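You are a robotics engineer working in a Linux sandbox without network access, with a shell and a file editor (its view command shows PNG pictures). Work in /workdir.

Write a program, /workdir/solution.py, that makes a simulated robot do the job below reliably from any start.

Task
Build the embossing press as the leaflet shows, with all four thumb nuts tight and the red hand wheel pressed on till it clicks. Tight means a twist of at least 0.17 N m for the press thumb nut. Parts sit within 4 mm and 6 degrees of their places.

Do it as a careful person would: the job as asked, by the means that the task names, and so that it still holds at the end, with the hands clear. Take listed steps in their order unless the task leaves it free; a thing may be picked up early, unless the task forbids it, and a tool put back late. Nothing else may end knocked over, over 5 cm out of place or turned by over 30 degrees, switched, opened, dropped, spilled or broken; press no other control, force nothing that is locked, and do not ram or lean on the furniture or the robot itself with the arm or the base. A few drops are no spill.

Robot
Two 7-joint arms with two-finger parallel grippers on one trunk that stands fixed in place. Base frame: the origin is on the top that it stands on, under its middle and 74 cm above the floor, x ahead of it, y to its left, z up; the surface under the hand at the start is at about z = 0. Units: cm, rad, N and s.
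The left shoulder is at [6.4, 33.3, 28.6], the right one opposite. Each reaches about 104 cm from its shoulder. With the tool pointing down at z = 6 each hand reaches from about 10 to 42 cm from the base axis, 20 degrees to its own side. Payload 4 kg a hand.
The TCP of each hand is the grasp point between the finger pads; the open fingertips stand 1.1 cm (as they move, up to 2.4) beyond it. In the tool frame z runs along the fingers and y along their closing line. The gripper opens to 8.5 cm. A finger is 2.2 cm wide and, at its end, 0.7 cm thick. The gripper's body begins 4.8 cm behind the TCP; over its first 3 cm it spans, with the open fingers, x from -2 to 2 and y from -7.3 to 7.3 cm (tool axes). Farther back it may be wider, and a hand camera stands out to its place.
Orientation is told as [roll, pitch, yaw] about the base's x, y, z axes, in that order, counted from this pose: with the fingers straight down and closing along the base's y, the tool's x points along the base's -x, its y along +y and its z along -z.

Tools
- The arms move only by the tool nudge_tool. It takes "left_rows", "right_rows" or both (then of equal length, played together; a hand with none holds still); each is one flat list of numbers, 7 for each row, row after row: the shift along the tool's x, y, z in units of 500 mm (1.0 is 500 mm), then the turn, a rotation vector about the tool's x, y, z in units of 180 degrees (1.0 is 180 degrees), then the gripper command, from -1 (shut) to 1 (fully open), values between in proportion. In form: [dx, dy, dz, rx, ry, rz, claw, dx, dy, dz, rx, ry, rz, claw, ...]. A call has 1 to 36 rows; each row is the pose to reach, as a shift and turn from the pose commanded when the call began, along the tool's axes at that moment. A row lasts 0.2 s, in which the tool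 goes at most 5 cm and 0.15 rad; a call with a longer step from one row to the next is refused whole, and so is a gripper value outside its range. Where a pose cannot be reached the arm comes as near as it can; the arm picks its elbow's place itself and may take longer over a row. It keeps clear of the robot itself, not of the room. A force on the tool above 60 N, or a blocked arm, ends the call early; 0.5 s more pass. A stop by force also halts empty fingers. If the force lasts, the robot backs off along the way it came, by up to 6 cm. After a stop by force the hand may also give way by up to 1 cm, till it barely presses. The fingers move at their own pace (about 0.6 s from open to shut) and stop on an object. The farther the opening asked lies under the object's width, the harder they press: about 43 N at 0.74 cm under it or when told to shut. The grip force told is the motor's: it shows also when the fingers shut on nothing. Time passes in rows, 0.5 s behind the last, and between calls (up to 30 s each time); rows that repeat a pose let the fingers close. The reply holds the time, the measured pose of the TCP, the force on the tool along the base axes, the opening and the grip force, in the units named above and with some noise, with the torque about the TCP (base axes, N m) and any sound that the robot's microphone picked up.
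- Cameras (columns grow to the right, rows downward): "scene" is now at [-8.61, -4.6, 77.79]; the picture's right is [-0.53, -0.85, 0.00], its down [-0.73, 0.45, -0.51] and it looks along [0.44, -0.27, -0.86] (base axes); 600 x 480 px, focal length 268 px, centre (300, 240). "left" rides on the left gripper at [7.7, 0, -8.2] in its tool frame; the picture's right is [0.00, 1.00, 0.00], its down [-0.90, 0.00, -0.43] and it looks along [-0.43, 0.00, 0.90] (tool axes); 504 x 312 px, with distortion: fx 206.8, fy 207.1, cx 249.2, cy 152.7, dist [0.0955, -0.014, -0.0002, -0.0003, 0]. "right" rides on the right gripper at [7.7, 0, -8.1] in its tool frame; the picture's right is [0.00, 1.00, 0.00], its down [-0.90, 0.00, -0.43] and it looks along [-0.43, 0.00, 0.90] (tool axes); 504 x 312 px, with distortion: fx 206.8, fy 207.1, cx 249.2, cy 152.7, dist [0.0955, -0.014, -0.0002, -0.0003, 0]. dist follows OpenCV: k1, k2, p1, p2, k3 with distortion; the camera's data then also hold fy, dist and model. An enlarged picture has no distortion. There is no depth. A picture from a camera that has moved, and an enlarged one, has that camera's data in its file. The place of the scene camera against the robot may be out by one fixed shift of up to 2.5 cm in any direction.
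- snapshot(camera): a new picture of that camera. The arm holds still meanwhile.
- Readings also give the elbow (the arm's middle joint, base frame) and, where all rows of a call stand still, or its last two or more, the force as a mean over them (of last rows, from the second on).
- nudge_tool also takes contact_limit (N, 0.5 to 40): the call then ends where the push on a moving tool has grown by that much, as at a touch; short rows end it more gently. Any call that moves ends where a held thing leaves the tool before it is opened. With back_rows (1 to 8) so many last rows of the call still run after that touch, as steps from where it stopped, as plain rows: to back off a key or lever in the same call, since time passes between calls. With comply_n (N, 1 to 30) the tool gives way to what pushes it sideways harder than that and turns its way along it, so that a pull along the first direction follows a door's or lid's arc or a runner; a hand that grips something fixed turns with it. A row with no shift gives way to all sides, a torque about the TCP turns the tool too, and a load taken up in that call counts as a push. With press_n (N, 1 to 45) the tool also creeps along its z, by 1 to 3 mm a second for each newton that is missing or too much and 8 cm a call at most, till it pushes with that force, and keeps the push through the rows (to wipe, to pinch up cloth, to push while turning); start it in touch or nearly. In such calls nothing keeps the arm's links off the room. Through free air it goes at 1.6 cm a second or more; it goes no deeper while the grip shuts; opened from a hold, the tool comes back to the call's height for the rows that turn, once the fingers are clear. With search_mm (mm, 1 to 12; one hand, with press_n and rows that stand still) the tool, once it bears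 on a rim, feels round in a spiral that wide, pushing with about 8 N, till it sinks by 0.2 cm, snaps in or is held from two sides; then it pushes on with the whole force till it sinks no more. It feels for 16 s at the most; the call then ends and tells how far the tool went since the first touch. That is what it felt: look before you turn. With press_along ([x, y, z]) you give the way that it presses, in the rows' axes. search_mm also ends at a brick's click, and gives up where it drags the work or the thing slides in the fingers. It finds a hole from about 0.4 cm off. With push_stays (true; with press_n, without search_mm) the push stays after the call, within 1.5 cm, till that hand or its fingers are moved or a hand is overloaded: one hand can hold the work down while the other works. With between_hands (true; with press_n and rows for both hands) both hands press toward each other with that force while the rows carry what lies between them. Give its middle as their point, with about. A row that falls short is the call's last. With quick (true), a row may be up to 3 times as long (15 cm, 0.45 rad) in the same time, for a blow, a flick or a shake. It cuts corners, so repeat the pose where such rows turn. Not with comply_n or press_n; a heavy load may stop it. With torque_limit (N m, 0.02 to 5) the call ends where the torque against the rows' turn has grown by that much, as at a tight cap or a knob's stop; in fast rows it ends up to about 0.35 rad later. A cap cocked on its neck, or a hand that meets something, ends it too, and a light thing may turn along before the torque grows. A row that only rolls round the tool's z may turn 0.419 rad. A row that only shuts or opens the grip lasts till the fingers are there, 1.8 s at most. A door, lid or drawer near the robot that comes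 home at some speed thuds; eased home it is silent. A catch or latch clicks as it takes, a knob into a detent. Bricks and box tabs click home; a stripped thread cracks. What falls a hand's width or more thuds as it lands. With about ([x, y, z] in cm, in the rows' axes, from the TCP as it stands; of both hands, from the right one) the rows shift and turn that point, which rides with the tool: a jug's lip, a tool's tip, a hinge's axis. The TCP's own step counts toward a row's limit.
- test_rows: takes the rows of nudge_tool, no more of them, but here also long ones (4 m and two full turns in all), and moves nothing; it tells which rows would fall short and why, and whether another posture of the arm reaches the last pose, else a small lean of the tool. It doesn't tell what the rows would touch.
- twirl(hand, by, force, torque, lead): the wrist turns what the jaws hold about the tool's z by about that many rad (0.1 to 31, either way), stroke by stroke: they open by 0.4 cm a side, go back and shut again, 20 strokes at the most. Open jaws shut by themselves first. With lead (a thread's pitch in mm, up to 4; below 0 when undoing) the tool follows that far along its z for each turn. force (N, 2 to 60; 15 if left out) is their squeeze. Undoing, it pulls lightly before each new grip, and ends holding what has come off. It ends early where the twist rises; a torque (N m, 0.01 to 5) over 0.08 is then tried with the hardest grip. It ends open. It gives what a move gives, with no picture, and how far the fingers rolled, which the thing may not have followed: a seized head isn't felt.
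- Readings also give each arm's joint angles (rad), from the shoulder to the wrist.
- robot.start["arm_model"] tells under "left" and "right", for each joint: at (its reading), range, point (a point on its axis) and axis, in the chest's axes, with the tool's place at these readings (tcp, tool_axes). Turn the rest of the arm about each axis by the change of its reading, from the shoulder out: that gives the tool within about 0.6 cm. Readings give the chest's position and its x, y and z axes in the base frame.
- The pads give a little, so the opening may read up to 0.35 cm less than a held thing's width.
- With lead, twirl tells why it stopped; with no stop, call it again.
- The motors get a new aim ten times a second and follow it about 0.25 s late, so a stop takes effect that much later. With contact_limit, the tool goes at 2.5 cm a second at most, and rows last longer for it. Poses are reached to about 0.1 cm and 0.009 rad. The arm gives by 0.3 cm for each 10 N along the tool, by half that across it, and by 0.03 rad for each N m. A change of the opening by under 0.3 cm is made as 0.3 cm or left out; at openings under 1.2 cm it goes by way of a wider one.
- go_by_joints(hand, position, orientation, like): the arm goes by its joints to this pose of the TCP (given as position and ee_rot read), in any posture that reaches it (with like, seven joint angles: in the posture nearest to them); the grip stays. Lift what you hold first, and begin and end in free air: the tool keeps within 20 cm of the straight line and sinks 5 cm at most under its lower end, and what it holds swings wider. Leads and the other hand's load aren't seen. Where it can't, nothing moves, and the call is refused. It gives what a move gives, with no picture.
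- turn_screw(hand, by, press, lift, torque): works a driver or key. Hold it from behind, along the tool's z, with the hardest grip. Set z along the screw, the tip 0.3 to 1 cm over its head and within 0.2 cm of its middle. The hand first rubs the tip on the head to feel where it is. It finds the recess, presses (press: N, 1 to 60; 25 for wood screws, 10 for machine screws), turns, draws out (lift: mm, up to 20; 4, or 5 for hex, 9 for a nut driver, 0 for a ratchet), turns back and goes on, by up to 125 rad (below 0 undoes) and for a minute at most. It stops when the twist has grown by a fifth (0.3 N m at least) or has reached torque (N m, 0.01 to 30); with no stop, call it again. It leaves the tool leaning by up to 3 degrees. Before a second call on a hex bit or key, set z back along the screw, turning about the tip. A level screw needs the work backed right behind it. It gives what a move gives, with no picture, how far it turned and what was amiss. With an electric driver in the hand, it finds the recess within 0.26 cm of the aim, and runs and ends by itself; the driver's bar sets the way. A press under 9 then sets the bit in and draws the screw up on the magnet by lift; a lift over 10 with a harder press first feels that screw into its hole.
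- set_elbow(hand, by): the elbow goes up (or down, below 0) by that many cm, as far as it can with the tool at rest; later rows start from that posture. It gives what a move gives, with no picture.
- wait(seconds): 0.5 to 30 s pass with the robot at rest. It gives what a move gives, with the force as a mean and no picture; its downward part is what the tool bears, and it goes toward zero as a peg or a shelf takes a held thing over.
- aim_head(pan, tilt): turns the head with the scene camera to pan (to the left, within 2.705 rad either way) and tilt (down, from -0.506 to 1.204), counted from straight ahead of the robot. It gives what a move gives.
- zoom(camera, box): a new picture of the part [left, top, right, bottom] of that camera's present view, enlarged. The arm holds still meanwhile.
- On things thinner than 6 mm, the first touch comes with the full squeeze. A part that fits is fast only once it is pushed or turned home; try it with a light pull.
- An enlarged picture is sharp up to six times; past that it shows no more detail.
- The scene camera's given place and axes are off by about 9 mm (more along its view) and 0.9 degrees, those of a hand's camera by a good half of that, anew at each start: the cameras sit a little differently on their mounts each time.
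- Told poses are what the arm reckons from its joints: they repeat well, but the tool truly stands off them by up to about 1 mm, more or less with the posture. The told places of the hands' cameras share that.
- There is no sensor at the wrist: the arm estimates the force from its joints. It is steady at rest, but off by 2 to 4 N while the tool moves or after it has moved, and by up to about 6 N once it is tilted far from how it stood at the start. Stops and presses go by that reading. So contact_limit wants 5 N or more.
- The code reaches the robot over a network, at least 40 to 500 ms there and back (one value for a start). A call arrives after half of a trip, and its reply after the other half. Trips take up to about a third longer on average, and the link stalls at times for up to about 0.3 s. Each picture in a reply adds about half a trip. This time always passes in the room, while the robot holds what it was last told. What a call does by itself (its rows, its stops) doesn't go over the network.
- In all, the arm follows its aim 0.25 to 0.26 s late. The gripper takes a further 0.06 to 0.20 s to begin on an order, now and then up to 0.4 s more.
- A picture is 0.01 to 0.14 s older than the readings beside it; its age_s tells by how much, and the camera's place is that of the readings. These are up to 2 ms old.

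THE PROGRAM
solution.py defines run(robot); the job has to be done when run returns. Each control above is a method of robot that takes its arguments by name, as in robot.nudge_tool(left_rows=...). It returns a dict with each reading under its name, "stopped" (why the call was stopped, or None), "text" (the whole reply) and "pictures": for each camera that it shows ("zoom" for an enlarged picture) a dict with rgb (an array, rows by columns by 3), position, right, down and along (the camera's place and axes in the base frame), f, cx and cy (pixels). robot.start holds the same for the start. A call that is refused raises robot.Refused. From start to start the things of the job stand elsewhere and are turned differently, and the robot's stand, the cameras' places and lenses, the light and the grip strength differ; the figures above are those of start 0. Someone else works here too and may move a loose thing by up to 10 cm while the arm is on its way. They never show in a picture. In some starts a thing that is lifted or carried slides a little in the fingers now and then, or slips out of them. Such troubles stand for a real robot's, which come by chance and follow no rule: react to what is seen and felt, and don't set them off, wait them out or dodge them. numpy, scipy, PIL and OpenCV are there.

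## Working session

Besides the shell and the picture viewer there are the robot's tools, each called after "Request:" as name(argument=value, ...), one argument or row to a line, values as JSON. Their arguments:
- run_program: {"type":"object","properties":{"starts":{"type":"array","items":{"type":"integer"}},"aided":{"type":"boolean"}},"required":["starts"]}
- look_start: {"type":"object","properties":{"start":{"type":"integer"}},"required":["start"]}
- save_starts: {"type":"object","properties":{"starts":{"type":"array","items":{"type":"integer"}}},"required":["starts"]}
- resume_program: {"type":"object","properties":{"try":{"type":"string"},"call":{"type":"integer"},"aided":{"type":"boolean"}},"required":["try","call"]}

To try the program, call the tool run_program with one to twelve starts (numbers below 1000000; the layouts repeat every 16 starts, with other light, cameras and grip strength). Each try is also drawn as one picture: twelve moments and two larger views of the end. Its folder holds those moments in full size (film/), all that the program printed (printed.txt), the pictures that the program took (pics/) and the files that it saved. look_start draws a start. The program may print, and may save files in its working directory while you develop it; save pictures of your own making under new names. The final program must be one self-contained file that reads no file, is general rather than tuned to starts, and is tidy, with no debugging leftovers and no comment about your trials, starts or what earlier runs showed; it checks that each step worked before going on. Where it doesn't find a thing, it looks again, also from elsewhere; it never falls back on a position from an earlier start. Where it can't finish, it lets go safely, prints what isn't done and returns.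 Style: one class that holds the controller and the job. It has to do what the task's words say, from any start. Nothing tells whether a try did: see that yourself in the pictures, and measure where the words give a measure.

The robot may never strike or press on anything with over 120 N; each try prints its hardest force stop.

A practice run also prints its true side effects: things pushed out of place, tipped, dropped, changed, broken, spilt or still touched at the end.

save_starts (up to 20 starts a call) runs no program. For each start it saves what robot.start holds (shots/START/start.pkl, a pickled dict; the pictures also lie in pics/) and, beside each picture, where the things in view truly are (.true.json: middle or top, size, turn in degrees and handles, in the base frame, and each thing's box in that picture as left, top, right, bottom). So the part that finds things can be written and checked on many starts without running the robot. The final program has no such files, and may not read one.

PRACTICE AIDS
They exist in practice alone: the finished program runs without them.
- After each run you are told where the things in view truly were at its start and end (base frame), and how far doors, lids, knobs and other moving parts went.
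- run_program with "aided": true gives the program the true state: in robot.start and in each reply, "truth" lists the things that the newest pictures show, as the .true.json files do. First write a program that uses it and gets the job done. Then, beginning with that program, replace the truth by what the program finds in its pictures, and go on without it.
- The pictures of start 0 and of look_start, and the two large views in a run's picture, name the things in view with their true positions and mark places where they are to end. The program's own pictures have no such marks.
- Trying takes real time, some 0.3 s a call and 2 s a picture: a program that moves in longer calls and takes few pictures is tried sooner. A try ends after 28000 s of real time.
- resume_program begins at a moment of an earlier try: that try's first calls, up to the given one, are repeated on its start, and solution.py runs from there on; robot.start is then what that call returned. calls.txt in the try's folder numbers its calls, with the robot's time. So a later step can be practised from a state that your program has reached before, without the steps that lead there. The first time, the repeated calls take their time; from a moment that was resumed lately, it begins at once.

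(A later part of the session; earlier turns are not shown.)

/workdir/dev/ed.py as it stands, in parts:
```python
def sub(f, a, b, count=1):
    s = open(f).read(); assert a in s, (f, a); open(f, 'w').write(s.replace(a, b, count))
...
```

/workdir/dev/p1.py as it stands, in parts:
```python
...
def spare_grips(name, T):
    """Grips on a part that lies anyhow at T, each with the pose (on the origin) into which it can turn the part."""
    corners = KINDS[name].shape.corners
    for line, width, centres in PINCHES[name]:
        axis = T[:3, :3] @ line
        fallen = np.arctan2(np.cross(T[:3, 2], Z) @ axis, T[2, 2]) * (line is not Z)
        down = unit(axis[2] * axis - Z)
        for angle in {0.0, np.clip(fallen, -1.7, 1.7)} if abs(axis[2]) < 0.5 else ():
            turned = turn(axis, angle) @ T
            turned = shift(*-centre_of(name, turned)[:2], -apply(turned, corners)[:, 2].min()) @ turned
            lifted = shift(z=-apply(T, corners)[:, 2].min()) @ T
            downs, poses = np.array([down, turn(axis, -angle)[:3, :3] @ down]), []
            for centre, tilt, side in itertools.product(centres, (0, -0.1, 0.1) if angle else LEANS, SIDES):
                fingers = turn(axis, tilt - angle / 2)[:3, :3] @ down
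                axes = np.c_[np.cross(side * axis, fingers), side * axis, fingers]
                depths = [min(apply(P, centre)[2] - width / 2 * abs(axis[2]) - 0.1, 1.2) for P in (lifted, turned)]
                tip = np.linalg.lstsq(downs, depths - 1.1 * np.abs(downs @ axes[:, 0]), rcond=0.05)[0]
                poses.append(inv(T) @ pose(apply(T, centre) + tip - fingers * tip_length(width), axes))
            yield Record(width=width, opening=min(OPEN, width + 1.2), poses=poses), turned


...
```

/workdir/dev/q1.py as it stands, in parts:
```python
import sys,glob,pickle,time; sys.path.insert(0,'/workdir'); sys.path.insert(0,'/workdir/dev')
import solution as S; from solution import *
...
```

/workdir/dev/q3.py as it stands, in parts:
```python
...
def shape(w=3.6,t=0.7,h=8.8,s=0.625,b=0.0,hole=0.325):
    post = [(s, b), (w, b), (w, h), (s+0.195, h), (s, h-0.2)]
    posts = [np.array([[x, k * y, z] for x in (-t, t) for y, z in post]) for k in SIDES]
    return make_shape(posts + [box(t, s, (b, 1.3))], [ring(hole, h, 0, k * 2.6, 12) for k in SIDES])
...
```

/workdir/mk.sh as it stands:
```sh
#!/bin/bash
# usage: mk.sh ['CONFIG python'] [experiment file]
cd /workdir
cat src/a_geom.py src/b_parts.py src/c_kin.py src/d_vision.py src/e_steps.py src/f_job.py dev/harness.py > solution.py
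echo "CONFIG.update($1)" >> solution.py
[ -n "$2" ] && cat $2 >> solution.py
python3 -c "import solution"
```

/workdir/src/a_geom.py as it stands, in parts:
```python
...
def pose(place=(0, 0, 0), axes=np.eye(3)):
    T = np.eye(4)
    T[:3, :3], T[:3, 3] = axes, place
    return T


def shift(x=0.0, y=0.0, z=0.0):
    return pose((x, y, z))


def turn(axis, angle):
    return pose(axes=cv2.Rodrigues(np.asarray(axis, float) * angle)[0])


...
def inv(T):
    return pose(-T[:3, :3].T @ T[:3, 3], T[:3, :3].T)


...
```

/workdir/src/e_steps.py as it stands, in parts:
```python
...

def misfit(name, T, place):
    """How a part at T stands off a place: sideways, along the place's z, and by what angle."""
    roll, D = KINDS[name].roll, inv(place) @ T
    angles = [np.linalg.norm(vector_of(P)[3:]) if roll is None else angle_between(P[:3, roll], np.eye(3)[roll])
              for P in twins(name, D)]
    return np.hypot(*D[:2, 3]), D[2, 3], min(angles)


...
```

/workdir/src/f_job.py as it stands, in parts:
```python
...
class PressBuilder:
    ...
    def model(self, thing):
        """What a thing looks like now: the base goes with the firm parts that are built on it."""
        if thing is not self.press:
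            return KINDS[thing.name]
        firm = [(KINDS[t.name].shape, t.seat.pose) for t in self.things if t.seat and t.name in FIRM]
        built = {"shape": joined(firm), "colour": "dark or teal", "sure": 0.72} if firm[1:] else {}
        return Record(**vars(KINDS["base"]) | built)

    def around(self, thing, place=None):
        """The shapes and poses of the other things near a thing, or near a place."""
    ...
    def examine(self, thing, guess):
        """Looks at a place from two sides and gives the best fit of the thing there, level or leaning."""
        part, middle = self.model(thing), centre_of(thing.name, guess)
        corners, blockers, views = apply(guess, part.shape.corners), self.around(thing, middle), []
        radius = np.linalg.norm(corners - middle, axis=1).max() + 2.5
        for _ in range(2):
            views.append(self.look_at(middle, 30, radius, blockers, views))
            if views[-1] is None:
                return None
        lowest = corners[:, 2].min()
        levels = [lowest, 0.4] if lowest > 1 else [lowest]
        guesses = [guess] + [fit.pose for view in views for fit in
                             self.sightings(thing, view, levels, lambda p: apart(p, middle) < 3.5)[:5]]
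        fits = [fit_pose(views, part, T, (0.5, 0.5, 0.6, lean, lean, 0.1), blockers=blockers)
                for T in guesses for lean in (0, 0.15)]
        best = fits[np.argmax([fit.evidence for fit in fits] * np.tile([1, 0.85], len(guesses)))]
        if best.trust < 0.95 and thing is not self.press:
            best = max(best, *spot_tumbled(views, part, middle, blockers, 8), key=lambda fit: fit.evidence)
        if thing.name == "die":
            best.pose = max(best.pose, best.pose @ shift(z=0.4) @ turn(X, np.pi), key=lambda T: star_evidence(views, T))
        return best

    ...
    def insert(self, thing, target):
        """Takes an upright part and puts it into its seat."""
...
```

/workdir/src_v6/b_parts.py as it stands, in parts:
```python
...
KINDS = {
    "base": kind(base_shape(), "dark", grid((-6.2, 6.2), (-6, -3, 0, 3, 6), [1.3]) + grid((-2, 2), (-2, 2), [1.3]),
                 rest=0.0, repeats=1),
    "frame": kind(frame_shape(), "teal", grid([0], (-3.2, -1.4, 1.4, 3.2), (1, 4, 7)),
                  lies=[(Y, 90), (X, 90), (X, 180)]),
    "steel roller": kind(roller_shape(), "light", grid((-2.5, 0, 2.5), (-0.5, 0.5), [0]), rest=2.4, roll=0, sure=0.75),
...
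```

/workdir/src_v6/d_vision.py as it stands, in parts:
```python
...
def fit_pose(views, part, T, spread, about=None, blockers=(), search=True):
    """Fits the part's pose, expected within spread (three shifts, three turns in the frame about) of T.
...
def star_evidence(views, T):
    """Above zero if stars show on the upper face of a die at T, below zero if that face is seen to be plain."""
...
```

```bash
cd /workdir && cat > dev/p16.py <<'EOF'
from ed import *
sub(F, """        if thing.name == "die":
            best.pose = max(best.pose, best.pose @ shift(z=0.4)""", """        if thing is not self.press:
            flipped = [fit_pose(views, part, T, (0.3, 0.3, 0.3, 0.02, 0.02, 0.02), blockers=blockers)
                       for T in half_turns(thing.name, best.pose)]
            best = max([best] + [fit for fit in flipped if fit.evidence > best.evidence + 30],
                       key=lambda fit: fit.evidence)
        if thing.name == "die":
            best.pose = max(best.pose, best.pose @ shift(z=0.4)""")
sub(F, """            best.pose = max(best.pose, best.pose @ shift(z=0.4) @ turn(X, np.pi), key=lambda T: star_evidence(views, T))
""", """            best.pose = max(best.pose, half_turns("die", best.pose)[0], key=lambda T: star_evidence(views, T))
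""")
sub(E, """def misfit(name, T, place):""", '''def half_turns(name, T):
    """The poses of a part turned over, or end for end, in its place; they are easily mistaken for T."""
    corners = KINDS[name].shape.corners
    middle = pose((corners.min(axis=0) + corners.max(axis=0)) / 2 * Z)
    return [T @ middle @ turn(axis, np.pi) @ inv(middle) for axis in (X, Y, Z)]


def misfit(name, T, place):''')
EOF
PYTHONPATH=dev python3 dev/p16.py && sed -i 's|    corners = KINDS\[name\].shape.corners\n    middle = pose((corners.min|XX|' src/e_steps.py && python3 - <<'EOF'
import sys; sys.path.insert(0,'/workdir/dev')
from ed import *
sub(E, """    corners = KINDS[name].shape.corners
    middle = pose((corners.min(axis=0) + corners.max(axis=0)) / 2 * Z)
""", """    heights = KINDS[name].shape.corners[:, 2]
    middle = shift(z=(heights.min() + heights.max()) / 2)
""")
EOF
./mk.sh "keep=True" && cd dev && timeout 570 python3 q24.py 2>&1 | sed 's/| old.*| new/| new/' | cut -c1-150
```

```text
/025_start79 frame z 14.0 | new [ 36. -31.6 1.6 -86.6 19.8] 1.03 556 | ended [ 35.96 -31.56 1.57 -86.55 19.82]
/025_start79 frame z 11.4 | new [ 35.8 -31.6 1.6 92.2 20.3] 1.04 588 | ended [ 35.82 -31.59 1.6 92.23 20.33]
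/030_start83 block z 13.8 | new [ 36.6 -38.7 9. -119.4 15.5] 0.87 299 | ended [ 36.57 -38.7 8.96 -119.4 15.48]
/030_start83 nut z 13.6 | new [ 34.4 -34.5 0.2 -0. 0. ] 1.08 104 | ended [ 34.38 -34.46 1.24 136.61 0. ]
/030_start84 bed z 13.6 | new [54.8 32.5 0.2 45.7 0. ] 1.02 870 | ended [54.74 32.48 0. 45.85 0. ]
/030_start85 drive roller z 13.1 | new [ 37.7 -58.1 2. 151.1 0. ] 1.11 460 | ended [ 37.69 -58.05 2.11 150.96 0.18]
/030_start86 die z 3.0 | new [ 35.9 -19.9 0.7 90.8 0. ] 0.98 466 | ended [ 35.86 -19.92 0.6 90.83 0. ]
/030_start86 top plate z 13.6 | new [ 31.4 -36.2 12.9 -151.1 117.3] 0.34 -287 | ended [ 21.23 -33.65 0. 172.37 0. ]
/030_start87 frame z 13.6 | new [ 28.4 -45.3 5.4 79.7 120.5] 0.41 -133 | ended [ 30.04 -45.49 0.83 -91.5 74.83]
/030_start87 die z 6.1 | new [ 30.1 -37.3 5.4 -102.5 2.8] 1.02 439 | ended [ 30.07 -37.29 5.43 -102.46 2.79]
/030_start87 block z 13.8 | new [ 35.3 -33.2 13.7 83.4 7.9] 0.33 -260 | ended [ 38.44 -23.65 1.09 47.99 91.71]
/030_start88 drive roller z 15.3 | new [ 35.2 -39.7 7.3 -103.5 106. ] 1.08 365 | ended [ 35.21 -39.7 7.31 -103.54 0.18]
/030_start88 top plate z 14.1 | new [ 34.5 -37.4 11.3 80.4 29.9] 1.07 1119 | ended [ 34.51 -37.41 11.26 80.35 29.9 ]
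/030_start89 die z 3.0 | new [ 36.5 -17.4 0.7 93.1 0. ] 1.0 455 | ended [ 36.46 -17.43 0.6 93.1 0. ]
/030_start90 frame z 13.5 | new [ 28.8 -52.9 -0. 78.7 0. ] 1.05 555 | ended [ 28.78 -52.87 0.01 -101.22 0.19]
/030_start90 nut z 3.4 | new [ 34.1 -14.9 0.4 0.1 1.8] 1.05 342 | ended [ 34.04 -14.87 0.63 134.71 2.35]
/030_start90 nut z 2.2 | new [28.8 -5.6 0.4 -0.4 0. ] 1.03 351 | ended [ 28.83 -5.56 0.6 -84.48 0. ]
042_start109 frame z 3.0 | new [ 19.3 -71.3 0.6 83. 0. ] 1.1 808 | ended [ 19.29 -71.26 9.38 83. 180. ]
042_start110 frame z 4.7 | new [ 25.3 -61.1 0.5 96.3 0.1] 1.05 755 | ended [ 25.27 -61.15 0.6 96.52 0. ]
042_start110 frame z 13.9 | new [ 35.9 -28.3 1.7 -80.3 22.9] 1.04 601 | ended [ 35.88 -28.27 1.72 -80.29 22.86]
```

```bash
cd /workdir && cp -r src src_v7 && ./mk.sh "keep=True"
```

```text
(no output)
```

Request:
run_program(
  starts=[109,110,113,114,115,117,118,119,120,121,123,124],
)

```text
start 109: the program ran to its end; ended at 1853 s after 530 calls; force stops 0; side effects: none; picture: runs/043_start109/film.png
truly, at the start (base frame, cm): embossing press base middle [24.3, -38.6, 6.3], turned -90.0 degrees; teal side frame middle [19.3, -71.3, 5.0], turned 83.0 degrees; orange pressure block middle [18.5, -58.1, 1.7], turned 83.0 degrees; teal side frame middle [20.0, -65.9, 5.0], turned 83.0 degrees; orange pressure block middle [23.9, -58.8, 1.7], turned 83.0 degrees; steel roller middle [29.7, -65.0, 2.4], turned 99.0 degrees; black drive roller middle [37.2, -65.9, 2.4], turned -107.0 degrees; white press bed middle [29.8, -19.4, 1.9], turned 76.0 degrees; brass star die middle [36.9, -13.7, 1.6], turned 76.0 degrees; teal top plate middle [17.0, -12.7, 2.1], turned 76.0 degrees; press thumb nut middle [18.4, -1.4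, 1.3], turned 76.0 degrees; press thumb nut middle [24.0, -2.8, 1.3], turned 76.0 degrees; press thumb nut middle [29.6, -4.3, 1.3], turned 76.0 degrees; press thumb nut middle [35.2, -5.7, 1.3], turned 76.0 degrees; red hand wheel middle [28.9, -10.9, 1.7], turned 76.0 degrees; iron type holder middle [6.0, -64.0, 1.1], turned 90.0 degrees
truly, at the end (base frame, cm): embossing press base middle [35.5, -40.3, 6.3], turned -103.0 degrees; teal side frame middle [34.5, -44.3, 5.8], turned 77.0 degrees; orange pressure block middle [34.5, -44.3, 9.0], turned 77.0 degrees; teal side frame middle [36.4, -36.3, 5.8], turned 77.0 degrees; steel roller middle [35.5, -40.3, 3.3], turned 167.0 degrees; white press bed middle [35.5, -40.3, 5.3], turned -103.0 degrees; brass star die middle [30.5, -39.2, 5.5], turned 77.0 degrees; teal top plate middle [35.5, -40.4, 11.6], turned 77.0 degrees; press thumb nut middle [39.0, -36.9, 11.6], turned -26.0 degrees; press thumb nut middle [32.0, -43.7, 11.6], turned -38.0 degrees; press thumb nut middle [37.1, -44.9, 11.6], turned -21.0 degrees; press thumb nut middle [33.9, -35.8, 11.6], turned 13.0 degrees; red hand wheel middle [34.0, -46.7, 7.3], turned 167.0 degrees; press roller tray middle [28.7, -64.9, 0.9], turned 83.0 degrees; press bed tray middle [27.1, -11.7, 0.8], turned 76.0 degrees; iron type holder middle [6.0, -64.0, 1.1], turned 90.0 degrees
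Setback: the jaws missed the wheel.
Setback: the wheel is not where it was.
The press is built.

start 110: the program ran to its end; ended at 1854 s after 549 calls; force stops 0; side effects: none; picture: runs/043_start110/film.png
truly, at the start (base frame, cm): embossing press base middle [23.7, -31.1, 6.3], turned 165.0 degrees; orange pressure block middle [21.9, -54.0, 1.7], turned 97.0 degrees; teal side frame middle [25.3, -61.1, 5.0], turned 97.0 degrees; orange pressure block middle [27.4, -53.3, 1.7], turned 97.0 degrees; steel roller middle [34.5, -58.0, 2.4], turned 112.0 degrees; black drive roller middle [41.9, -57.1, 2.4], turned -93.0 degrees; white press bed middle [39.8, -10.0, 1.9], turned 94.0 degrees; brass star die middle [44.7, -2.3, 1.6], turned 94.0 degrees; teal top plate middle [25.6, -7.7, 2.1], turned 94.0 degrees; press thumb nut middle [23.3, 3.5, 1.3], turned 94.0 degrees; press thumb nut middle [29.0, 3.9, 1.3], turned 94.0 degrees; press thumb nut middle [34.8, 4.3, 1.3], turned 94.0 degrees; press thumb nut middle [40.6, 4.7, 1.3], turned 94.0 degrees; red hand wheel middle [36.2, -2.2, 1.7], turned 94.0 degrees; press roller tray middle [33.5, -58.2, 0.9], turned 97.0 degrees; press bed tray middle [34.8, -3.5, 0.8], turned 94.0 degrees
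truly, at the end (base frame, cm): embossing press base middle [35.6, -27.9, 6.3], turned -81.0 degrees; teal side frame middle [36.3, -32.0, 5.8], turned 99.0 degrees; orange pressure block middle [36.3, -32.0, 9.0], turned 99.0 degrees; teal side frame middle [34.9, -23.9, 5.8], turned 99.0 degrees; steel roller middle [35.6, -27.9, 3.3], turned 9.0 degrees; white press bed middle [35.6, -27.9, 5.3], turned -81.0 degrees; brass star die middle [30.6, -28.7, 5.5], turned 99.0 degrees; teal top plate middle [35.6, -27.9, 11.6], turned 99.0 degrees; press thumb nut middle [33.7, -32.4, 11.6], turned 19.0 degrees; press thumb nut middle [32.4, -24.3, 11.6], turned 37.0 degrees; press thumb nut middle [38.9, -31.6, 11.6], turned 28.0 degrees; press thumb nut middle [37.6, -23.5, 11.6], turned 46.0 degrees; red hand wheel middle [36.6, -34.4, 7.3], turned -171.0 degrees; press bed tray middle [34.8, -3.5, 0.8], turned 94.0 degrees; press roller tray middle [33.5, -58.2, 0.9], turned 97.0 degrees; roller handle middle [11.0, -8.9, 2.5], turned 90.0 degrees
Setback: the base slipped out of the fingers.
Setback: the bed was not seen in its seat.
Setback: the jaws missed the nut.
The press is built.

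start 113: the program ran to its end; ended at 1737 s after 508 calls; force stops 0; side effects: none; picture: runs/043_start113/film.png
truly, at the start (base frame, cm): embossing press base middle [24.5, -36.4, 6.3], turned 22.0 degrees; teal side frame middle [21.6, -72.8, 5.0], turned 91.0 degrees; orange pressure block middle [18.9, -59.8, 1.7], turned 91.0 degrees; teal side frame middle [21.5, -67.3, 5.0], turned 91.0 degrees; orange pressure block middle [24.4, -59.7, 1.7], turned 91.0 degrees; steel roller middle [31.0, -65.1, 2.4], turned 107.0 degrees; black drive roller middle [38.5, -64.9, 2.4], turned -99.0 degrees; white press bed middle [28.9, -16.5, 1.9], turned 89.0 degrees; brass star die middle [34.5, -9.3, 1.6], turned 89.0 degrees; teal top plate middle [14.9, -13.0, 2.1], turned 89.0 degrees; press thumb nut middle [13.6, -1.7, 1.3], turned 89.0 degrees; press thumb nut middle [19.4, -1.8, 1.3], turned 89.0 degrees; press thumb nut middle [25.2, -1.9, 1.3], turned 89.0 degrees; press thumb nut middle [31.0, -1.9, 1.3], turned 89.0 degrees; red hand wheel middle [26.0, -8.5, 1.7], turned 89.0 degrees; press roller tray middle [30.0, -65.1, 0.9], turned 91.0 degrees
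truly, at the end (base frame, cm): embossing press base middle [35.2, -39.3, 6.3], turned -102.0 degrees; teal side frame middle [34.4, -43.3, 5.8], turned 78.0 degrees; orange pressure block middle [34.4, -43.2, 9.0], turned 78.0 degrees; teal side frame middle [36.0, -35.2, 5.8], turned 78.0 degrees; steel roller middle [35.2, -39.3, 3.3], turned -12.0 degrees; white press bed middle [35.2, -39.2, 5.3], turned -102.0 degrees; brass star die middle [30.2, -38.2, 5.5], turned 78.0 degrees; teal top plate middle [35.2, -39.3, 11.6], turned 78.0 degrees; press thumb nut middle [38.6, -35.8, 11.6], turned -19.0 degrees; press thumb nut middle [31.9, -42.8, 11.6], turned -33.0 degrees; press thumb nut middle [37.0, -43.8, 11.6], turned 6.0 degrees; press thumb nut middle [33.5, -34.7, 11.6], turned 16.0 degrees; red hand wheel middle [33.8, -45.7, 7.3], turned 168.0 degrees; press roller tray middle [30.0, -65.1, 0.9], turned 91.0 degrees; press bed tray middle [24.5, -9.7, 0.8], turned 89.0 degrees; iron type holder middle [6.0, -64.0, 1.1], turned 90.0 degrees
The press is built.

start 114: the program ran to its end; ended at 1661 s after 506 calls; force stops 0; side effects: none; picture: runs/043_start114/film.png
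truly, at the start (base frame, cm): embossing press base middle [27.7, -37.7, 6.3], turned -103.0 degrees; teal side frame middle [19.3, -70.4, 5.0], turned 87.0 degrees; orange pressure block middle [17.6, -57.3, 1.7], turned 87.0 degrees; teal side frame middle [19.6, -64.9, 5.0], turned 87.0 degrees; orange pressure block middle [23.1, -57.6, 1.7], turned 87.0 degrees; steel roller middle [29.2, -63.5, 2.4], turned 102.0 degrees; black drive roller middle [36.7, -63.8, 2.4], turned -103.0 degrees; white press bed middle [33.4, -16.0, 1.9], turned 87.0 degrees; brass star die middle [39.2, -8.9, 1.6], turned 87.0 degrees; teal top plate middle [19.5, -12.1, 2.1], turned 87.0 degrees; press thumb nut middle [18.5, -0.7, 1.3], turned 87.0 degrees; press thumb nut middle [24.3, -1.0, 1.3], turned 87.0 degrees; press thumb nut middle [30.1, -1.2, 1.3], turned 87.0 degrees; press thumb nut middle [35.9, -1.5, 1.3], turned 87.0 degrees; red hand wheel middle [30.7, -7.9, 1.7], turned 87.0 degrees; press bed tray middle [29.2, -9.0, 0.8], turned 87.0 degrees
truly, at the end (base frame, cm): embossing press base middle [35.8, -37.6, 6.3], turned -99.0 degrees; teal side frame middle [35.3, -41.6, 5.8], turned 81.0 degrees; orange pressure block middle [35.3, -41.6, 9.0], turned 81.0 degrees; teal side frame middle [36.5, -33.5, 5.8], turned 81.0 degrees; steel roller middle [35.9, -37.6, 3.3], turned 171.0 degrees; white press bed middle [36.0, -37.5, 5.3], turned -99.0 degrees; brass star die middle [31.0, -36.8, 5.5], turned 81.0 degrees; teal top plate middle [35.9, -37.6, 11.6], turned 81.0 degrees; press thumb nut middle [39.0, -33.9, 11.6], turned 2.0 degrees; press thumb nut middle [32.6, -41.2, 11.6], turned -32.0 degrees; press thumb nut middle [37.8, -42.0, 11.6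], turned -10.0 degrees; press thumb nut middle [33.9, -33.1, 11.6], turned 19.0 degrees; red hand wheel middle [34.8, -44.1, 7.3], turned 171.0 degrees; press roller tray middle [28.4, -63.4, 0.9], turned 87.0 degrees; press bed tray middle [29.2, -9.0, 0.8], turned 87.0 degrees; iron type holder middle [6.0, -64.0, 1.1], turned 90.0 degrees
Setback: the nut slipped out of the fingers.
The press is built.

start 115: the program ran to its end; ended at 1943 s after 603 calls; force stops 0; side effects: none; picture: runs/043_start115/film.png
truly, at the start (base frame, cm): embossing press base middle [26.6, -41.2, 6.3], turned 107.0 degrees; teal side frame middle [21.6, -72.5, 5.0], turned 90.0 degrees; orange pressure block middle [19.0, -59.5, 1.7], turned 90.0 degrees; teal side frame middle [21.5, -67.0, 5.0], turned 90.0 degrees; orange pressure block middle [24.5, -59.5, 1.7], turned 90.0 degrees; steel roller middle [31.0, -65.0, 2.4], turned 106.0 degrees; black drive roller middle [38.5, -64.8, 2.4], turned -100.0 degrees; white press bed middle [32.7, -21.9, 1.9], turned 91.0 degrees; brass star die middle [38.0, -14.5, 1.6], turned 91.0 degrees; teal top plate middle [18.6, -18.9, 2.1], turned 91.0 degrees; press thumb nut middle [16.9, -7.7, 1.3], turned 91.0 degrees; press thumb nut middle [22.7, -7.5, 1.3], turned 91.0 degrees; press thumb nut middle [28.5, -7.4, 1.3], turned 91.0 degrees; press thumb nut middle [34.3, -7.3, 1.3], turned 91.0 degrees; red hand wheel middle [29.5, -14.0, 1.7], turned 91.0 degrees; press bed tray middle [28.0, -15.2, 0.8], turned 91.0 degrees
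truly, at the end (base frame, cm): embossing press base middle [35.4, -41.2, 6.3], turned -106.0 degrees; teal side frame middle [34.3, -45.2, 5.8], turned 74.0 degrees; orange pressure block middle [34.3, -45.2, 9.0], turned 74.0 degrees; teal side frame middle [36.5, -37.3, 5.8], turned 74.0 degrees; steel roller middle [35.4, -41.3, 3.3], turned -15.0 degrees; black drive roller middle [35.1, -42.2, 7.3], turned 164.0 degrees; white press bed middle [35.2, -41.2, 5.3], turned -106.0 degrees; brass star die middle [30.3, -39.7, 5.5], turned 74.0 degrees; teal top plate middle [35.4, -41.2, 11.6], turned 75.0 degrees; press thumb nut middle [39.0, -38.0, 11.6], turned -156.0 degrees; press thumb nut middle [31.8, -44.5, 11.6], turned -6.0 degrees; press thumb nut middle [36.8, -45.9, 11.6], turned -11.0 degrees; press thumb nut middle [34.0, -36.6, 11.6], turned 25.0 degrees; red hand wheel middle [33.7, -47.6, 7.3], turned 164.0 degrees; press roller tray middle [30.0, -64.9, 0.9], turned 90.0 degrees; press bed tray middle [28.0, -15.2, 0.8], turned 91.0 degrees
Setback: the frame slipped out of the fingers.
Setback: the bed slipped out of the fingers.
Setback: the nut slipped out of the fingers.
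Setback: the nut slipped out of the fingers.
Setback: the fingers met something on the way to the nut.
The press is built.

start 117: the program ran to its end; ended at 1940 s after 544 calls; force stops 0; side effects: none; picture: runs/043_start117/film.png
truly, at the start (base frame, cm): embossing press base middle [23.4, -39.9, 6.3], turned -55.0 degrees; teal side frame middle [21.9, -73.3, 5.0], turned 88.0 degrees; orange pressure block middle [19.9, -60.2, 1.7], turned 88.0 degrees; teal side frame middle [22.1, -67.8, 5.0], turned 88.0 degrees; orange pressure block middle [25.4, -60.4, 1.7], turned 88.0 degrees; steel roller middle [31.7, -66.2, 2.4], turned 103.0 degrees; black drive roller middle [39.2, -66.4, 2.4], turned -102.0 degrees; white press bed middle [29.7, -17.6, 1.9], turned 89.0 degrees; brass star die middle [35.3, -10.4, 1.6], turned 89.0 degrees; teal top plate middle [15.7, -14.2, 2.1], turned 89.0 degrees; press thumb nut middle [14.4, -2.9, 1.3], turned 89.0 degrees; press thumb nut middle [20.2, -2.9, 1.3], turned 89.0 degrees; press thumb nut middle [26.0, -3.0, 1.3], turned 89.0 degrees; press thumb nut middle [31.8, -3.1, 1.3], turned 89.0 degrees; red hand wheel middle [26.8, -9.6, 1.7], turned 89.0 degrees; press bed tray middle [25.3, -10.8, 0.8], turned 89.0 degrees
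truly, at the end (base frame, cm): embossing press base middle [34.4, -42.9, 6.3], turned -109.0 degrees; teal side frame middle [33.0, -46.7, 5.8], turned 71.0 degrees; teal side frame middle [35.7, -38.9, 5.8], turned 71.0 degrees; orange pressure block middle [33.0, -46.7, 9.0], turned 71.0 degrees; steel roller middle [34.3, -42.7, 3.3], turned -19.0 degrees; white press bed middle [34.3, -42.8, 5.3], turned -108.0 degrees; brass star die middle [29.4, -41.3, 5.5], turned 72.0 degrees; teal top plate middle [34.4, -42.9, 11.6], turned 72.0 degrees; press thumb nut middle [38.2, -39.8, 11.6], turned -22.0 degrees; press thumb nut middle [30.6, -45.9, 11.6], turned -24.0 degrees; press thumb nut middle [35.5, -47.6, 11.6], turned -20.0 degrees; press thumb nut middle [33.2, -38.1, 11.6], turned 27.0 degrees; red hand wheel middle [32.2, -49.0, 7.3], turned 161.0 degrees; press roller tray middle [30.7, -66.2, 0.9], turned 88.0 degrees; iron type holder middle [6.0, -64.0, 1.1], turned 90.0 degrees; press bed tray middle [25.3, -10.8, 0.8], turned 89.0 degrees
Setback: the jaws missed the block.
Setback: the block is not where it was.
The press is built.

start 118: the program ran to its end; ended at 1824 s after 580 calls; force stops 0; side effects: none; picture: runs/043_start118/film.png
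truly, at the start (base frame, cm): embossing press base middle [27.0, -36.4, 6.3], turned -101.0 degrees; teal side frame middle [22.7, -73.3, 5.0], turned 93.0 degrees; orange pressure block middle [19.6, -60.5, 1.7], turned 93.0 degrees; teal side frame middle [22.4, -67.8, 5.0], turned 93.0 degrees; orange pressure block middle [25.0, -60.2, 1.7], turned 93.0 degrees; steel roller middle [31.8, -65.4, 2.4], turned 108.0 degrees; black drive roller middle [39.3, -64.9, 2.4], turned -97.0 degrees; white press bed middle [33.5, -19.2, 1.9], turned 96.0 degrees; brass star die middle [38.2, -11.4, 1.6], turned 96.0 degrees; teal top plate middle [19.2, -17.3, 2.1], turned 96.0 degrees; press thumb nut middle [16.6, -6.2, 1.3], turned 96.0 degrees; press thumb nut middle [22.4, -5.7, 1.3], turned 96.0 degrees; press thumb nut middle [28.1, -5.1, 1.3], turned 96.0 degrees; press thumb nut middle [33.9, -4.5, 1.3], turned 96.0 degrees; red hand wheel middle [29.7, -11.6, 1.7], turned 96.0 degrees; press roller tray middle [30.8, -65.4, 0.9], turned 93.0 degrees
truly, at the end (base frame, cm): embossing press base middle [36.1, -36.3, 6.3], turned -97.0 degrees; teal side frame middle [35.5, -40.4, 5.8], turned 83.0 degrees; orange pressure block middle [35.5, -40.4, 9.0], turned 83.0 degrees; teal side frame middle [36.5, -32.2, 5.8], turned 83.0 degrees; steel roller middle [36.0, -36.3, 3.3], turned 173.0 degrees; white press bed middle [36.1, -36.3, 5.3], turned -97.0 degrees; brass star die middle [31.0, -35.6, 5.5], turned 83.0 degrees; teal top plate middle [36.1, -36.3, 11.6], turned 83.0 degrees; press thumb nut middle [39.1, -32.6, 11.6], turned 2.0 degrees; press thumb nut middle [33.0, -40.1, 11.6], turned 0.0 degrees; press thumb nut middle [38.2, -40.7, 11.6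], turned 10.0 degrees; press thumb nut middle [34.0, -32.0, 11.6], turned 25.0 degrees; red hand wheel middle [35.2, -42.8, 7.3], turned 173.0 degrees; press bed tray middle [28.3, -12.9, 0.8], turned 96.0 degrees; press roller tray middle [30.7, -65.4, 0.9], turned 93.0 degrees; iron type holder middle [6.0, -64.0, 1.1], turned 90.0 degrees
Setback: the die is not where it was.
The press is built.

start 119: the program ran to its end; ended at 1816 s after 533 calls; force stops 0; side effects: none; picture: runs/043_start119/film.png
truly, at the start (base frame, cm): embossing press base middle [25.4, -37.3, 6.3], turned 154.0 degrees; teal side frame middle [19.9, -70.3, 5.0], turned 90.0 degrees; orange pressure block middle [17.5, -57.3, 1.7], turned 90.0 degrees; teal side frame middle [19.9, -64.8, 5.0], turned 90.0 degrees; orange pressure block middle [23.0, -57.3, 1.7], turned 90.0 degrees; steel roller middle [29.4, -62.8, 2.4], turned 105.0 degrees; black drive roller middle [36.9, -62.8, 2.4], turned -100.0 degrees; white press bed middle [34.4, -16.4, 1.9], turned 89.0 degrees; brass star die middle [40.1, -9.2, 1.6], turned 89.0 degrees; teal top plate middle [20.5, -12.7, 2.1], turned 89.0 degrees; press thumb nut middle [19.3, -1.4, 1.3], turned 89.0 degrees; press thumb nut middle [25.1, -1.6, 1.3], turned 89.0 degrees; press thumb nut middle [30.9, -1.7, 1.3], turned 89.0 degrees; press thumb nut middle [36.7, -1.8, 1.3], turned 89.0 degrees; red hand wheel middle [31.6, -8.3, 1.7], turned 89.0 degrees; iron type holder middle [6.0, -64.0, 1.1], turned 90.0 degrees
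truly, at the end (base frame, cm): embossing press base middle [35.3, -39.1, 6.3], turned -102.0 degrees; teal side frame middle [34.4, -43.2, 5.8], turned 78.0 degrees; orange pressure block middle [34.4, -43.1, 9.0], turned 78.0 degrees; teal side frame middle [36.1, -35.1, 5.8], turned 78.0 degrees; steel roller middle [35.3, -39.1, 3.3], turned 168.0 degrees; white press bed middle [35.2, -39.1, 5.3], turned -102.0 degrees; brass star die middle [30.2, -38.0, 5.5], turned 78.0 degrees; teal top plate middle [35.3, -39.2, 11.6], turned 78.0 degrees; press thumb nut middle [38.7, -35.7, 11.6], turned -14.0 degrees; press thumb nut middle [31.9, -42.6, 11.6], turned -16.0 degrees; press thumb nut middle [37.0, -43.7, 11.6], turned 9.0 degrees; press thumb nut middle [33.6, -34.6, 11.6], turned 33.0 degrees; red hand wheel middle [33.9, -45.6, 7.3], turned 168.0 degrees; press roller tray middle [28.4, -62.8, 0.9], turned 90.0 degrees; press bed tray middle [30.1, -9.5, 0.8], turned 89.0 degrees; iron type holder middle [6.0, -64.0, 1.1], turned 90.0 degrees
The press is built.

start 120: the program ran to its end; ended at 1790 s after 484 calls; force stops 0; side effects: none; picture: runs/043_start120/film.png
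truly, at the start (base frame, cm): embossing press base middle [29.4, -38.7, 6.3], turned -132.0 degrees; teal side frame middle [20.5, -70.3, 5.0], turned 88.0 degrees; orange pressure block middle [18.3, -57.2, 1.7], turned 88.0 degrees; teal side frame middle [20.6, -64.8, 5.0], turned 88.0 degrees; orange pressure block middle [23.8, -57.4, 1.7], turned 88.0 degrees; steel roller middle [30.2, -63.1, 2.4], turned 104.0 degrees; black drive roller middle [37.7, -63.2, 2.4], turned -101.0 degrees; white press bed middle [35.4, -19.4, 1.9], turned 90.0 degrees; brass star die middle [40.9, -12.1, 1.6], turned 90.0 degrees; teal top plate middle [21.4, -16.2, 2.1], turned 90.0 degrees; press thumb nut middle [19.8, -4.9, 1.3], turned 90.0 degrees; press thumb nut middle [25.6, -4.9, 1.3], turned 90.0 degrees; press thumb nut middle [31.4, -4.8, 1.3], turned 90.0 degrees; press thumb nut middle [37.2, -4.8, 1.3], turned 90.0 degrees; red hand wheel middle [32.4, -11.4, 1.7], turned 90.0 degrees; press roller tray middle [29.2, -63.0, 0.9], turned 88.0 degrees
truly, at the end (base frame, cm): embossing press base middle [35.4, -39.7, 6.3], turned -103.0 degrees; teal side frame middle [34.5, -43.7, 5.8], turned 77.0 degrees; orange pressure block middle [34.5, -43.6, 9.0], turned 77.0 degrees; teal side frame middle [36.4, -35.7, 5.8], turned 77.0 degrees; steel roller middle [35.4, -39.6, 3.3], turned -13.0 degrees; white press bed middle [35.3, -39.6, 5.3], turned -103.0 degrees; brass star die middle [30.4, -38.5, 5.5], turned 77.0 degrees; teal top plate middle [35.4, -39.7, 11.6], turned 77.0 degrees; press thumb nut middle [38.9, -36.3, 11.6], turned -2.0 degrees; press thumb nut middle [32.0, -43.1, 11.6], turned -6.0 degrees; press thumb nut middle [33.8, -35.1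, 11.6], turned 32.0 degrees; press thumb nut middle [37.0, -44.3, 11.6], turned 14.0 degrees; red hand wheel middle [34.0, -46.1, 7.3], turned 167.0 degrees; press roller tray middle [29.2, -63.0, 0.9], turned 88.0 degrees; press bed tray middle [30.9, -12.6, 0.8], turned 90.0 degrees; iron type holder middle [6.0, -64.0, 1.1], turned 90.0 degrees
The press is built.

start 121: the program ran to its end; ended at 1733 s after 518 calls; force stops 0; side effects: none; picture: runs/043_start121/film.png
truly, at the start (base frame, cm): embossing press base middle [20.5, -39.2, 6.3], turned -14.0 degrees; teal side frame middle [19.6, -70.8, 5.0], turned 92.0 degrees; orange pressure block middle [16.6, -57.9, 1.7], turned 92.0 degrees; teal side frame middle [19.4, -65.3, 5.0], turned 92.0 degrees; orange pressure block middle [22.1, -57.7, 1.7], turned 92.0 degrees; steel roller middle [28.8, -62.9, 2.4], turned 108.0 degrees; black drive roller middle [36.3, -62.6, 2.4], turned -98.0 degrees; white press bed middle [33.8, -19.1, 1.9], turned 98.0 degrees; brass star die middle [38.3, -11.2, 1.6], turned 98.0 degrees; teal top plate middle [19.5, -17.7, 2.1], turned 98.0 degrees; press thumb nut middle [16.5, -6.7, 1.3], turned 98.0 degrees; press thumb nut middle [22.2, -5.9, 1.3], turned 98.0 degrees; press thumb nut middle [28.0, -5.2, 1.3], turned 98.0 degrees; press thumb nut middle [33.7, -4.4, 1.3], turned 98.0 degrees; red hand wheel middle [29.8, -11.6, 1.7], turned 98.0 degrees; iron type holder middle [6.0, -64.0, 1.1], turned 90.0 degrees
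truly, at the end (base frame, cm): embossing press base middle [35.4, -39.4, 6.3], turned -102.0 degrees; teal side frame middle [34.5, -43.4, 5.8], turned 78.0 degrees; orange pressure block middle [34.5, -43.4, 9.0], turned 78.0 degrees; teal side frame middle [36.2, -35.4, 5.8], turned 78.0 degrees; steel roller middle [35.4, -39.3, 3.3], turned -12.0 degrees; white press bed middle [35.3, -39.3, 5.3], turned -102.0 degrees; brass star die middle [30.3, -38.3, 5.5], turned 78.0 degrees; teal top plate middle [35.4, -39.5, 11.6], turned 78.0 degrees; press thumb nut middle [38.8, -35.9, 11.6], turned -2.0 degrees; press thumb nut middle [32.0, -42.9, 11.6], turned -1.0 degrees; press thumb nut middle [33.7, -34.9, 11.6], turned 25.0 degrees; press thumb nut middle [37.1, -44.0, 11.6], turned -10.0 degrees; red hand wheel middle [34.0, -45.8, 7.3], turned 168.0 degrees; press roller tray middle [27.7, -63.0, 0.9], turned 92.0 degrees; press bed tray middle [28.4, -13.0, 0.8], turned 98.0 degrees; iron type holder middle [6.0, -64.0, 1.1], turned 90.0 degrees
Setback: the fingers met something on the way to the nut.
The press is built.

start 123: the program ran to its end; ended at 2045 s after 576 calls; force stops 0; side effects: none; picture: runs/043_start123/film.png
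truly, at the start (base frame, cm): embossing press base middle [23.9, -36.4, 6.3], turned 126.0 degrees; teal side frame middle [21.1, -73.2, 5.0], turned 88.0 degrees; orange pressure block middle [19.1, -60.1, 1.7], turned 88.0 degrees; teal side frame middle [21.3, -67.7, 5.0], turned 88.0 degrees; orange pressure block middle [24.6, -60.3, 1.7], turned 88.0 degrees; steel roller middle [30.9, -66.1, 2.4], turned 104.0 degrees; black drive roller middle [38.4, -66.2, 2.4], turned -102.0 degrees; white press bed middle [31.3, -18.1, 1.9], turned 92.0 degrees; brass star die middle [36.6, -10.7, 1.6], turned 92.0 degrees; teal top plate middle [17.2, -15.2, 2.1], turned 92.0 degrees; press thumb nut middle [15.4, -4.0, 1.3], turned 92.0 degrees; press thumb nut middle [21.2, -3.8, 1.3], turned 92.0 degrees; press thumb nut middle [27.0, -3.6, 1.3], turned 92.0 degrees; press thumb nut middle [32.8, -3.5, 1.3], turned 92.0 degrees; red hand wheel middle [28.1, -10.2, 1.7], turned 92.0 degrees; press bed tray middle [26.6, -11.5, 0.8], turned 92.0 degrees
truly, at the end (base frame, cm): embossing press base middle [36.1, -36.2, 6.3], turned -96.0 degrees; teal side frame middle [35.7, -40.2, 5.8], turned 84.0 degrees; teal side frame middle [36.6, -32.1, 5.8], turned 84.0 degrees; orange pressure block middle [35.7, -40.2, 9.0], turned 83.0 degrees; steel roller middle [36.2, -36.2, 3.3], turned 174.0 degrees; white press bed middle [36.1, -36.1, 5.3], turned -96.0 degrees; brass star die middle [31.0, -35.6, 5.5], turned 84.0 degrees; teal top plate middle [36.1, -36.1, 11.6], turned 85.0 degrees; press thumb nut middle [39.1, -32.4, 11.6], turned 7.0 degrees; press thumb nut middle [33.1, -40.0, 11.6], turned 3.0 degrees; press thumb nut middle [38.3, -40.5, 11.6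], turned 12.0 degrees; press thumb nut middle [33.9, -31.8, 11.6], turned 22.0 degrees; red hand wheel middle [35.4, -42.7, 7.3], turned 174.0 degrees; press roller tray middle [30.0, -66.0, 0.9], turned 88.0 degrees; press bed tray middle [26.6, -11.5, 0.8], turned 92.0 degrees; iron type holder middle [6.0, -64.0, 1.1], turned 90.0 degrees
Setback: the jaws missed the block.
Setback: the block is not where it was.
The press is built.

start 124: the program ran to its end; ended at 2067 s after 619 calls; force stops 0; side effects: none; picture: runs/043_start124/film.png
truly, at the start (base frame, cm): embossing press base middle [24.7, -39.9, 6.3], turned 32.0 degrees; teal side frame middle [19.7, -73.7, 5.0], turned 88.0 degrees; orange pressure block middle [17.6, -60.6, 1.7], turned 88.0 degrees; teal side frame middle [19.9, -68.2, 5.0], turned 88.0 degrees; orange pressure block middle [23.1, -60.8, 1.7], turned 88.0 degrees; steel roller middle [29.4, -66.5, 2.4], turned 104.0 degrees; black drive roller middle [36.9, -66.6, 2.4], turned -101.0 degrees; white press bed middle [31.1, -20.7, 1.9], turned 83.0 degrees; brass star die middle [37.5, -14.2, 1.6], turned 83.0 degrees; teal top plate middle [17.6, -15.7, 2.1], turned 83.0 degrees; press thumb nut middle [17.6, -4.3, 1.3], turned 83.0 degrees; press thumb nut middle [23.3, -5.0, 1.3], turned 83.0 degrees; press thumb nut middle [29.1, -5.8, 1.3], turned 83.0 degrees; press thumb nut middle [34.8, -6.5, 1.3], turned 83.0 degrees; red hand wheel middle [29.1, -12.4, 1.7], turned 83.0 degrees; press bed tray middle [27.5, -13.4, 0.8], turned 83.0 degrees
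truly, at the end (base frame, cm): embossing press base middle [32.4, -44.8, 6.3], turned -111.0 degrees; teal side frame middle [30.9, -48.6, 5.8], turned 69.0 degrees; orange pressure block middle [30.9, -48.5, 9.0], turned 69.0 degrees; teal side frame middle [33.9, -40.9, 5.8], turned 69.0 degrees; steel roller middle [32.4, -44.7, 3.3], turned -21.0 degrees; white press bed middle [32.5, -44.8, 5.3], turned -111.0 degrees; brass star die middle [27.7, -43.0, 5.5], turned 69.0 degrees; teal top plate middle [32.4, -44.8, 11.6], turned 69.0 degrees; press thumb nut middle [36.3, -41.9, 11.6], turned -11.0 degrees; press thumb nut middle [28.5, -47.7, 11.6], turned -22.0 degrees; press thumb nut middle [33.4, -49.6, 11.6], turned -20.0 degrees; press thumb nut middle [31.5, -40.0, 11.6], turned 9.0 degrees; red hand wheel middle [30.0, -50.9, 7.3], turned 159.0 degrees; press roller tray middle [28.4, -66.5, 0.9], turned 88.0 degrees; iron type holder middle [6.0, -64.0, 1.1], turned 90.0 degrees; press bed tray middle [27.5, -13.4, 0.8], turned 83.0 degrees
Setback: the frame slipped out of the fingers.
Setback: the bed or the press was not seen.
Setback: the arm fell short of a pose.
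The press is built.
```

```bash
cd /workdir; ls; wc -l src/*.py; cat fin.sh; cat mk.sh
```

```text
dev
fin.sh
final_v1.py
mk.sh
pics
runs
shots
solution.py
src
src_v1
src_v2
src_v3
src_v4
src_v5
src_v6
src_v7
start0
  213 src/a_geom.py
  134 src/b_parts.py
  102 src/c_kin.py
  325 src/d_vision.py
  168 src/e_steps.py
  875 src/f_job.py
 1817 total
#!/bin/bash
cd /workdir
cat src/a_geom.py src/b_parts.py src/c_kin.py src/d_vision.py src/e_steps.py src/f_job.py > solution.py
python3 -c "import solution" && awk 'length>120{print FNR": "length}' solution.py; python3 dev/unused.py solution.py | grep -v "kw once"; wc solution.py; md5sum solution.py
#!/bin/bash
# usage: mk.sh ['CONFIG python'] [experiment file]
cd /workdir
cat src/a_geom.py src/b_parts.py src/c_kin.py src/d_vision.py src/e_steps.py src/f_job.py dev/harness.py > solution.py
echo "CONFIG.update($1)" >> solution.py
[ -n "$2" ] && cat $2 >> solution.py
python3 -c "import solution"
```

```bash
cd /workdir/runs; for s in 110 124; do echo "=== $s"; cat 043_start$s/printed.txt | head -40; wc -l 043_start$s/log.txt; done
```

```text
=== 110
Setback: the base slipped out of the fingers.
Setback: the bed was not seen in its seat.
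Setback: the jaws missed the nut.
The press is built.
192 043_start110/log.txt
=== 124
Setback: the frame slipped out of the fingers.
Setback: the bed or the press was not seen.
Setback: the arm fell short of a pose.
The press is built.
228 043_start124/log.txt
```

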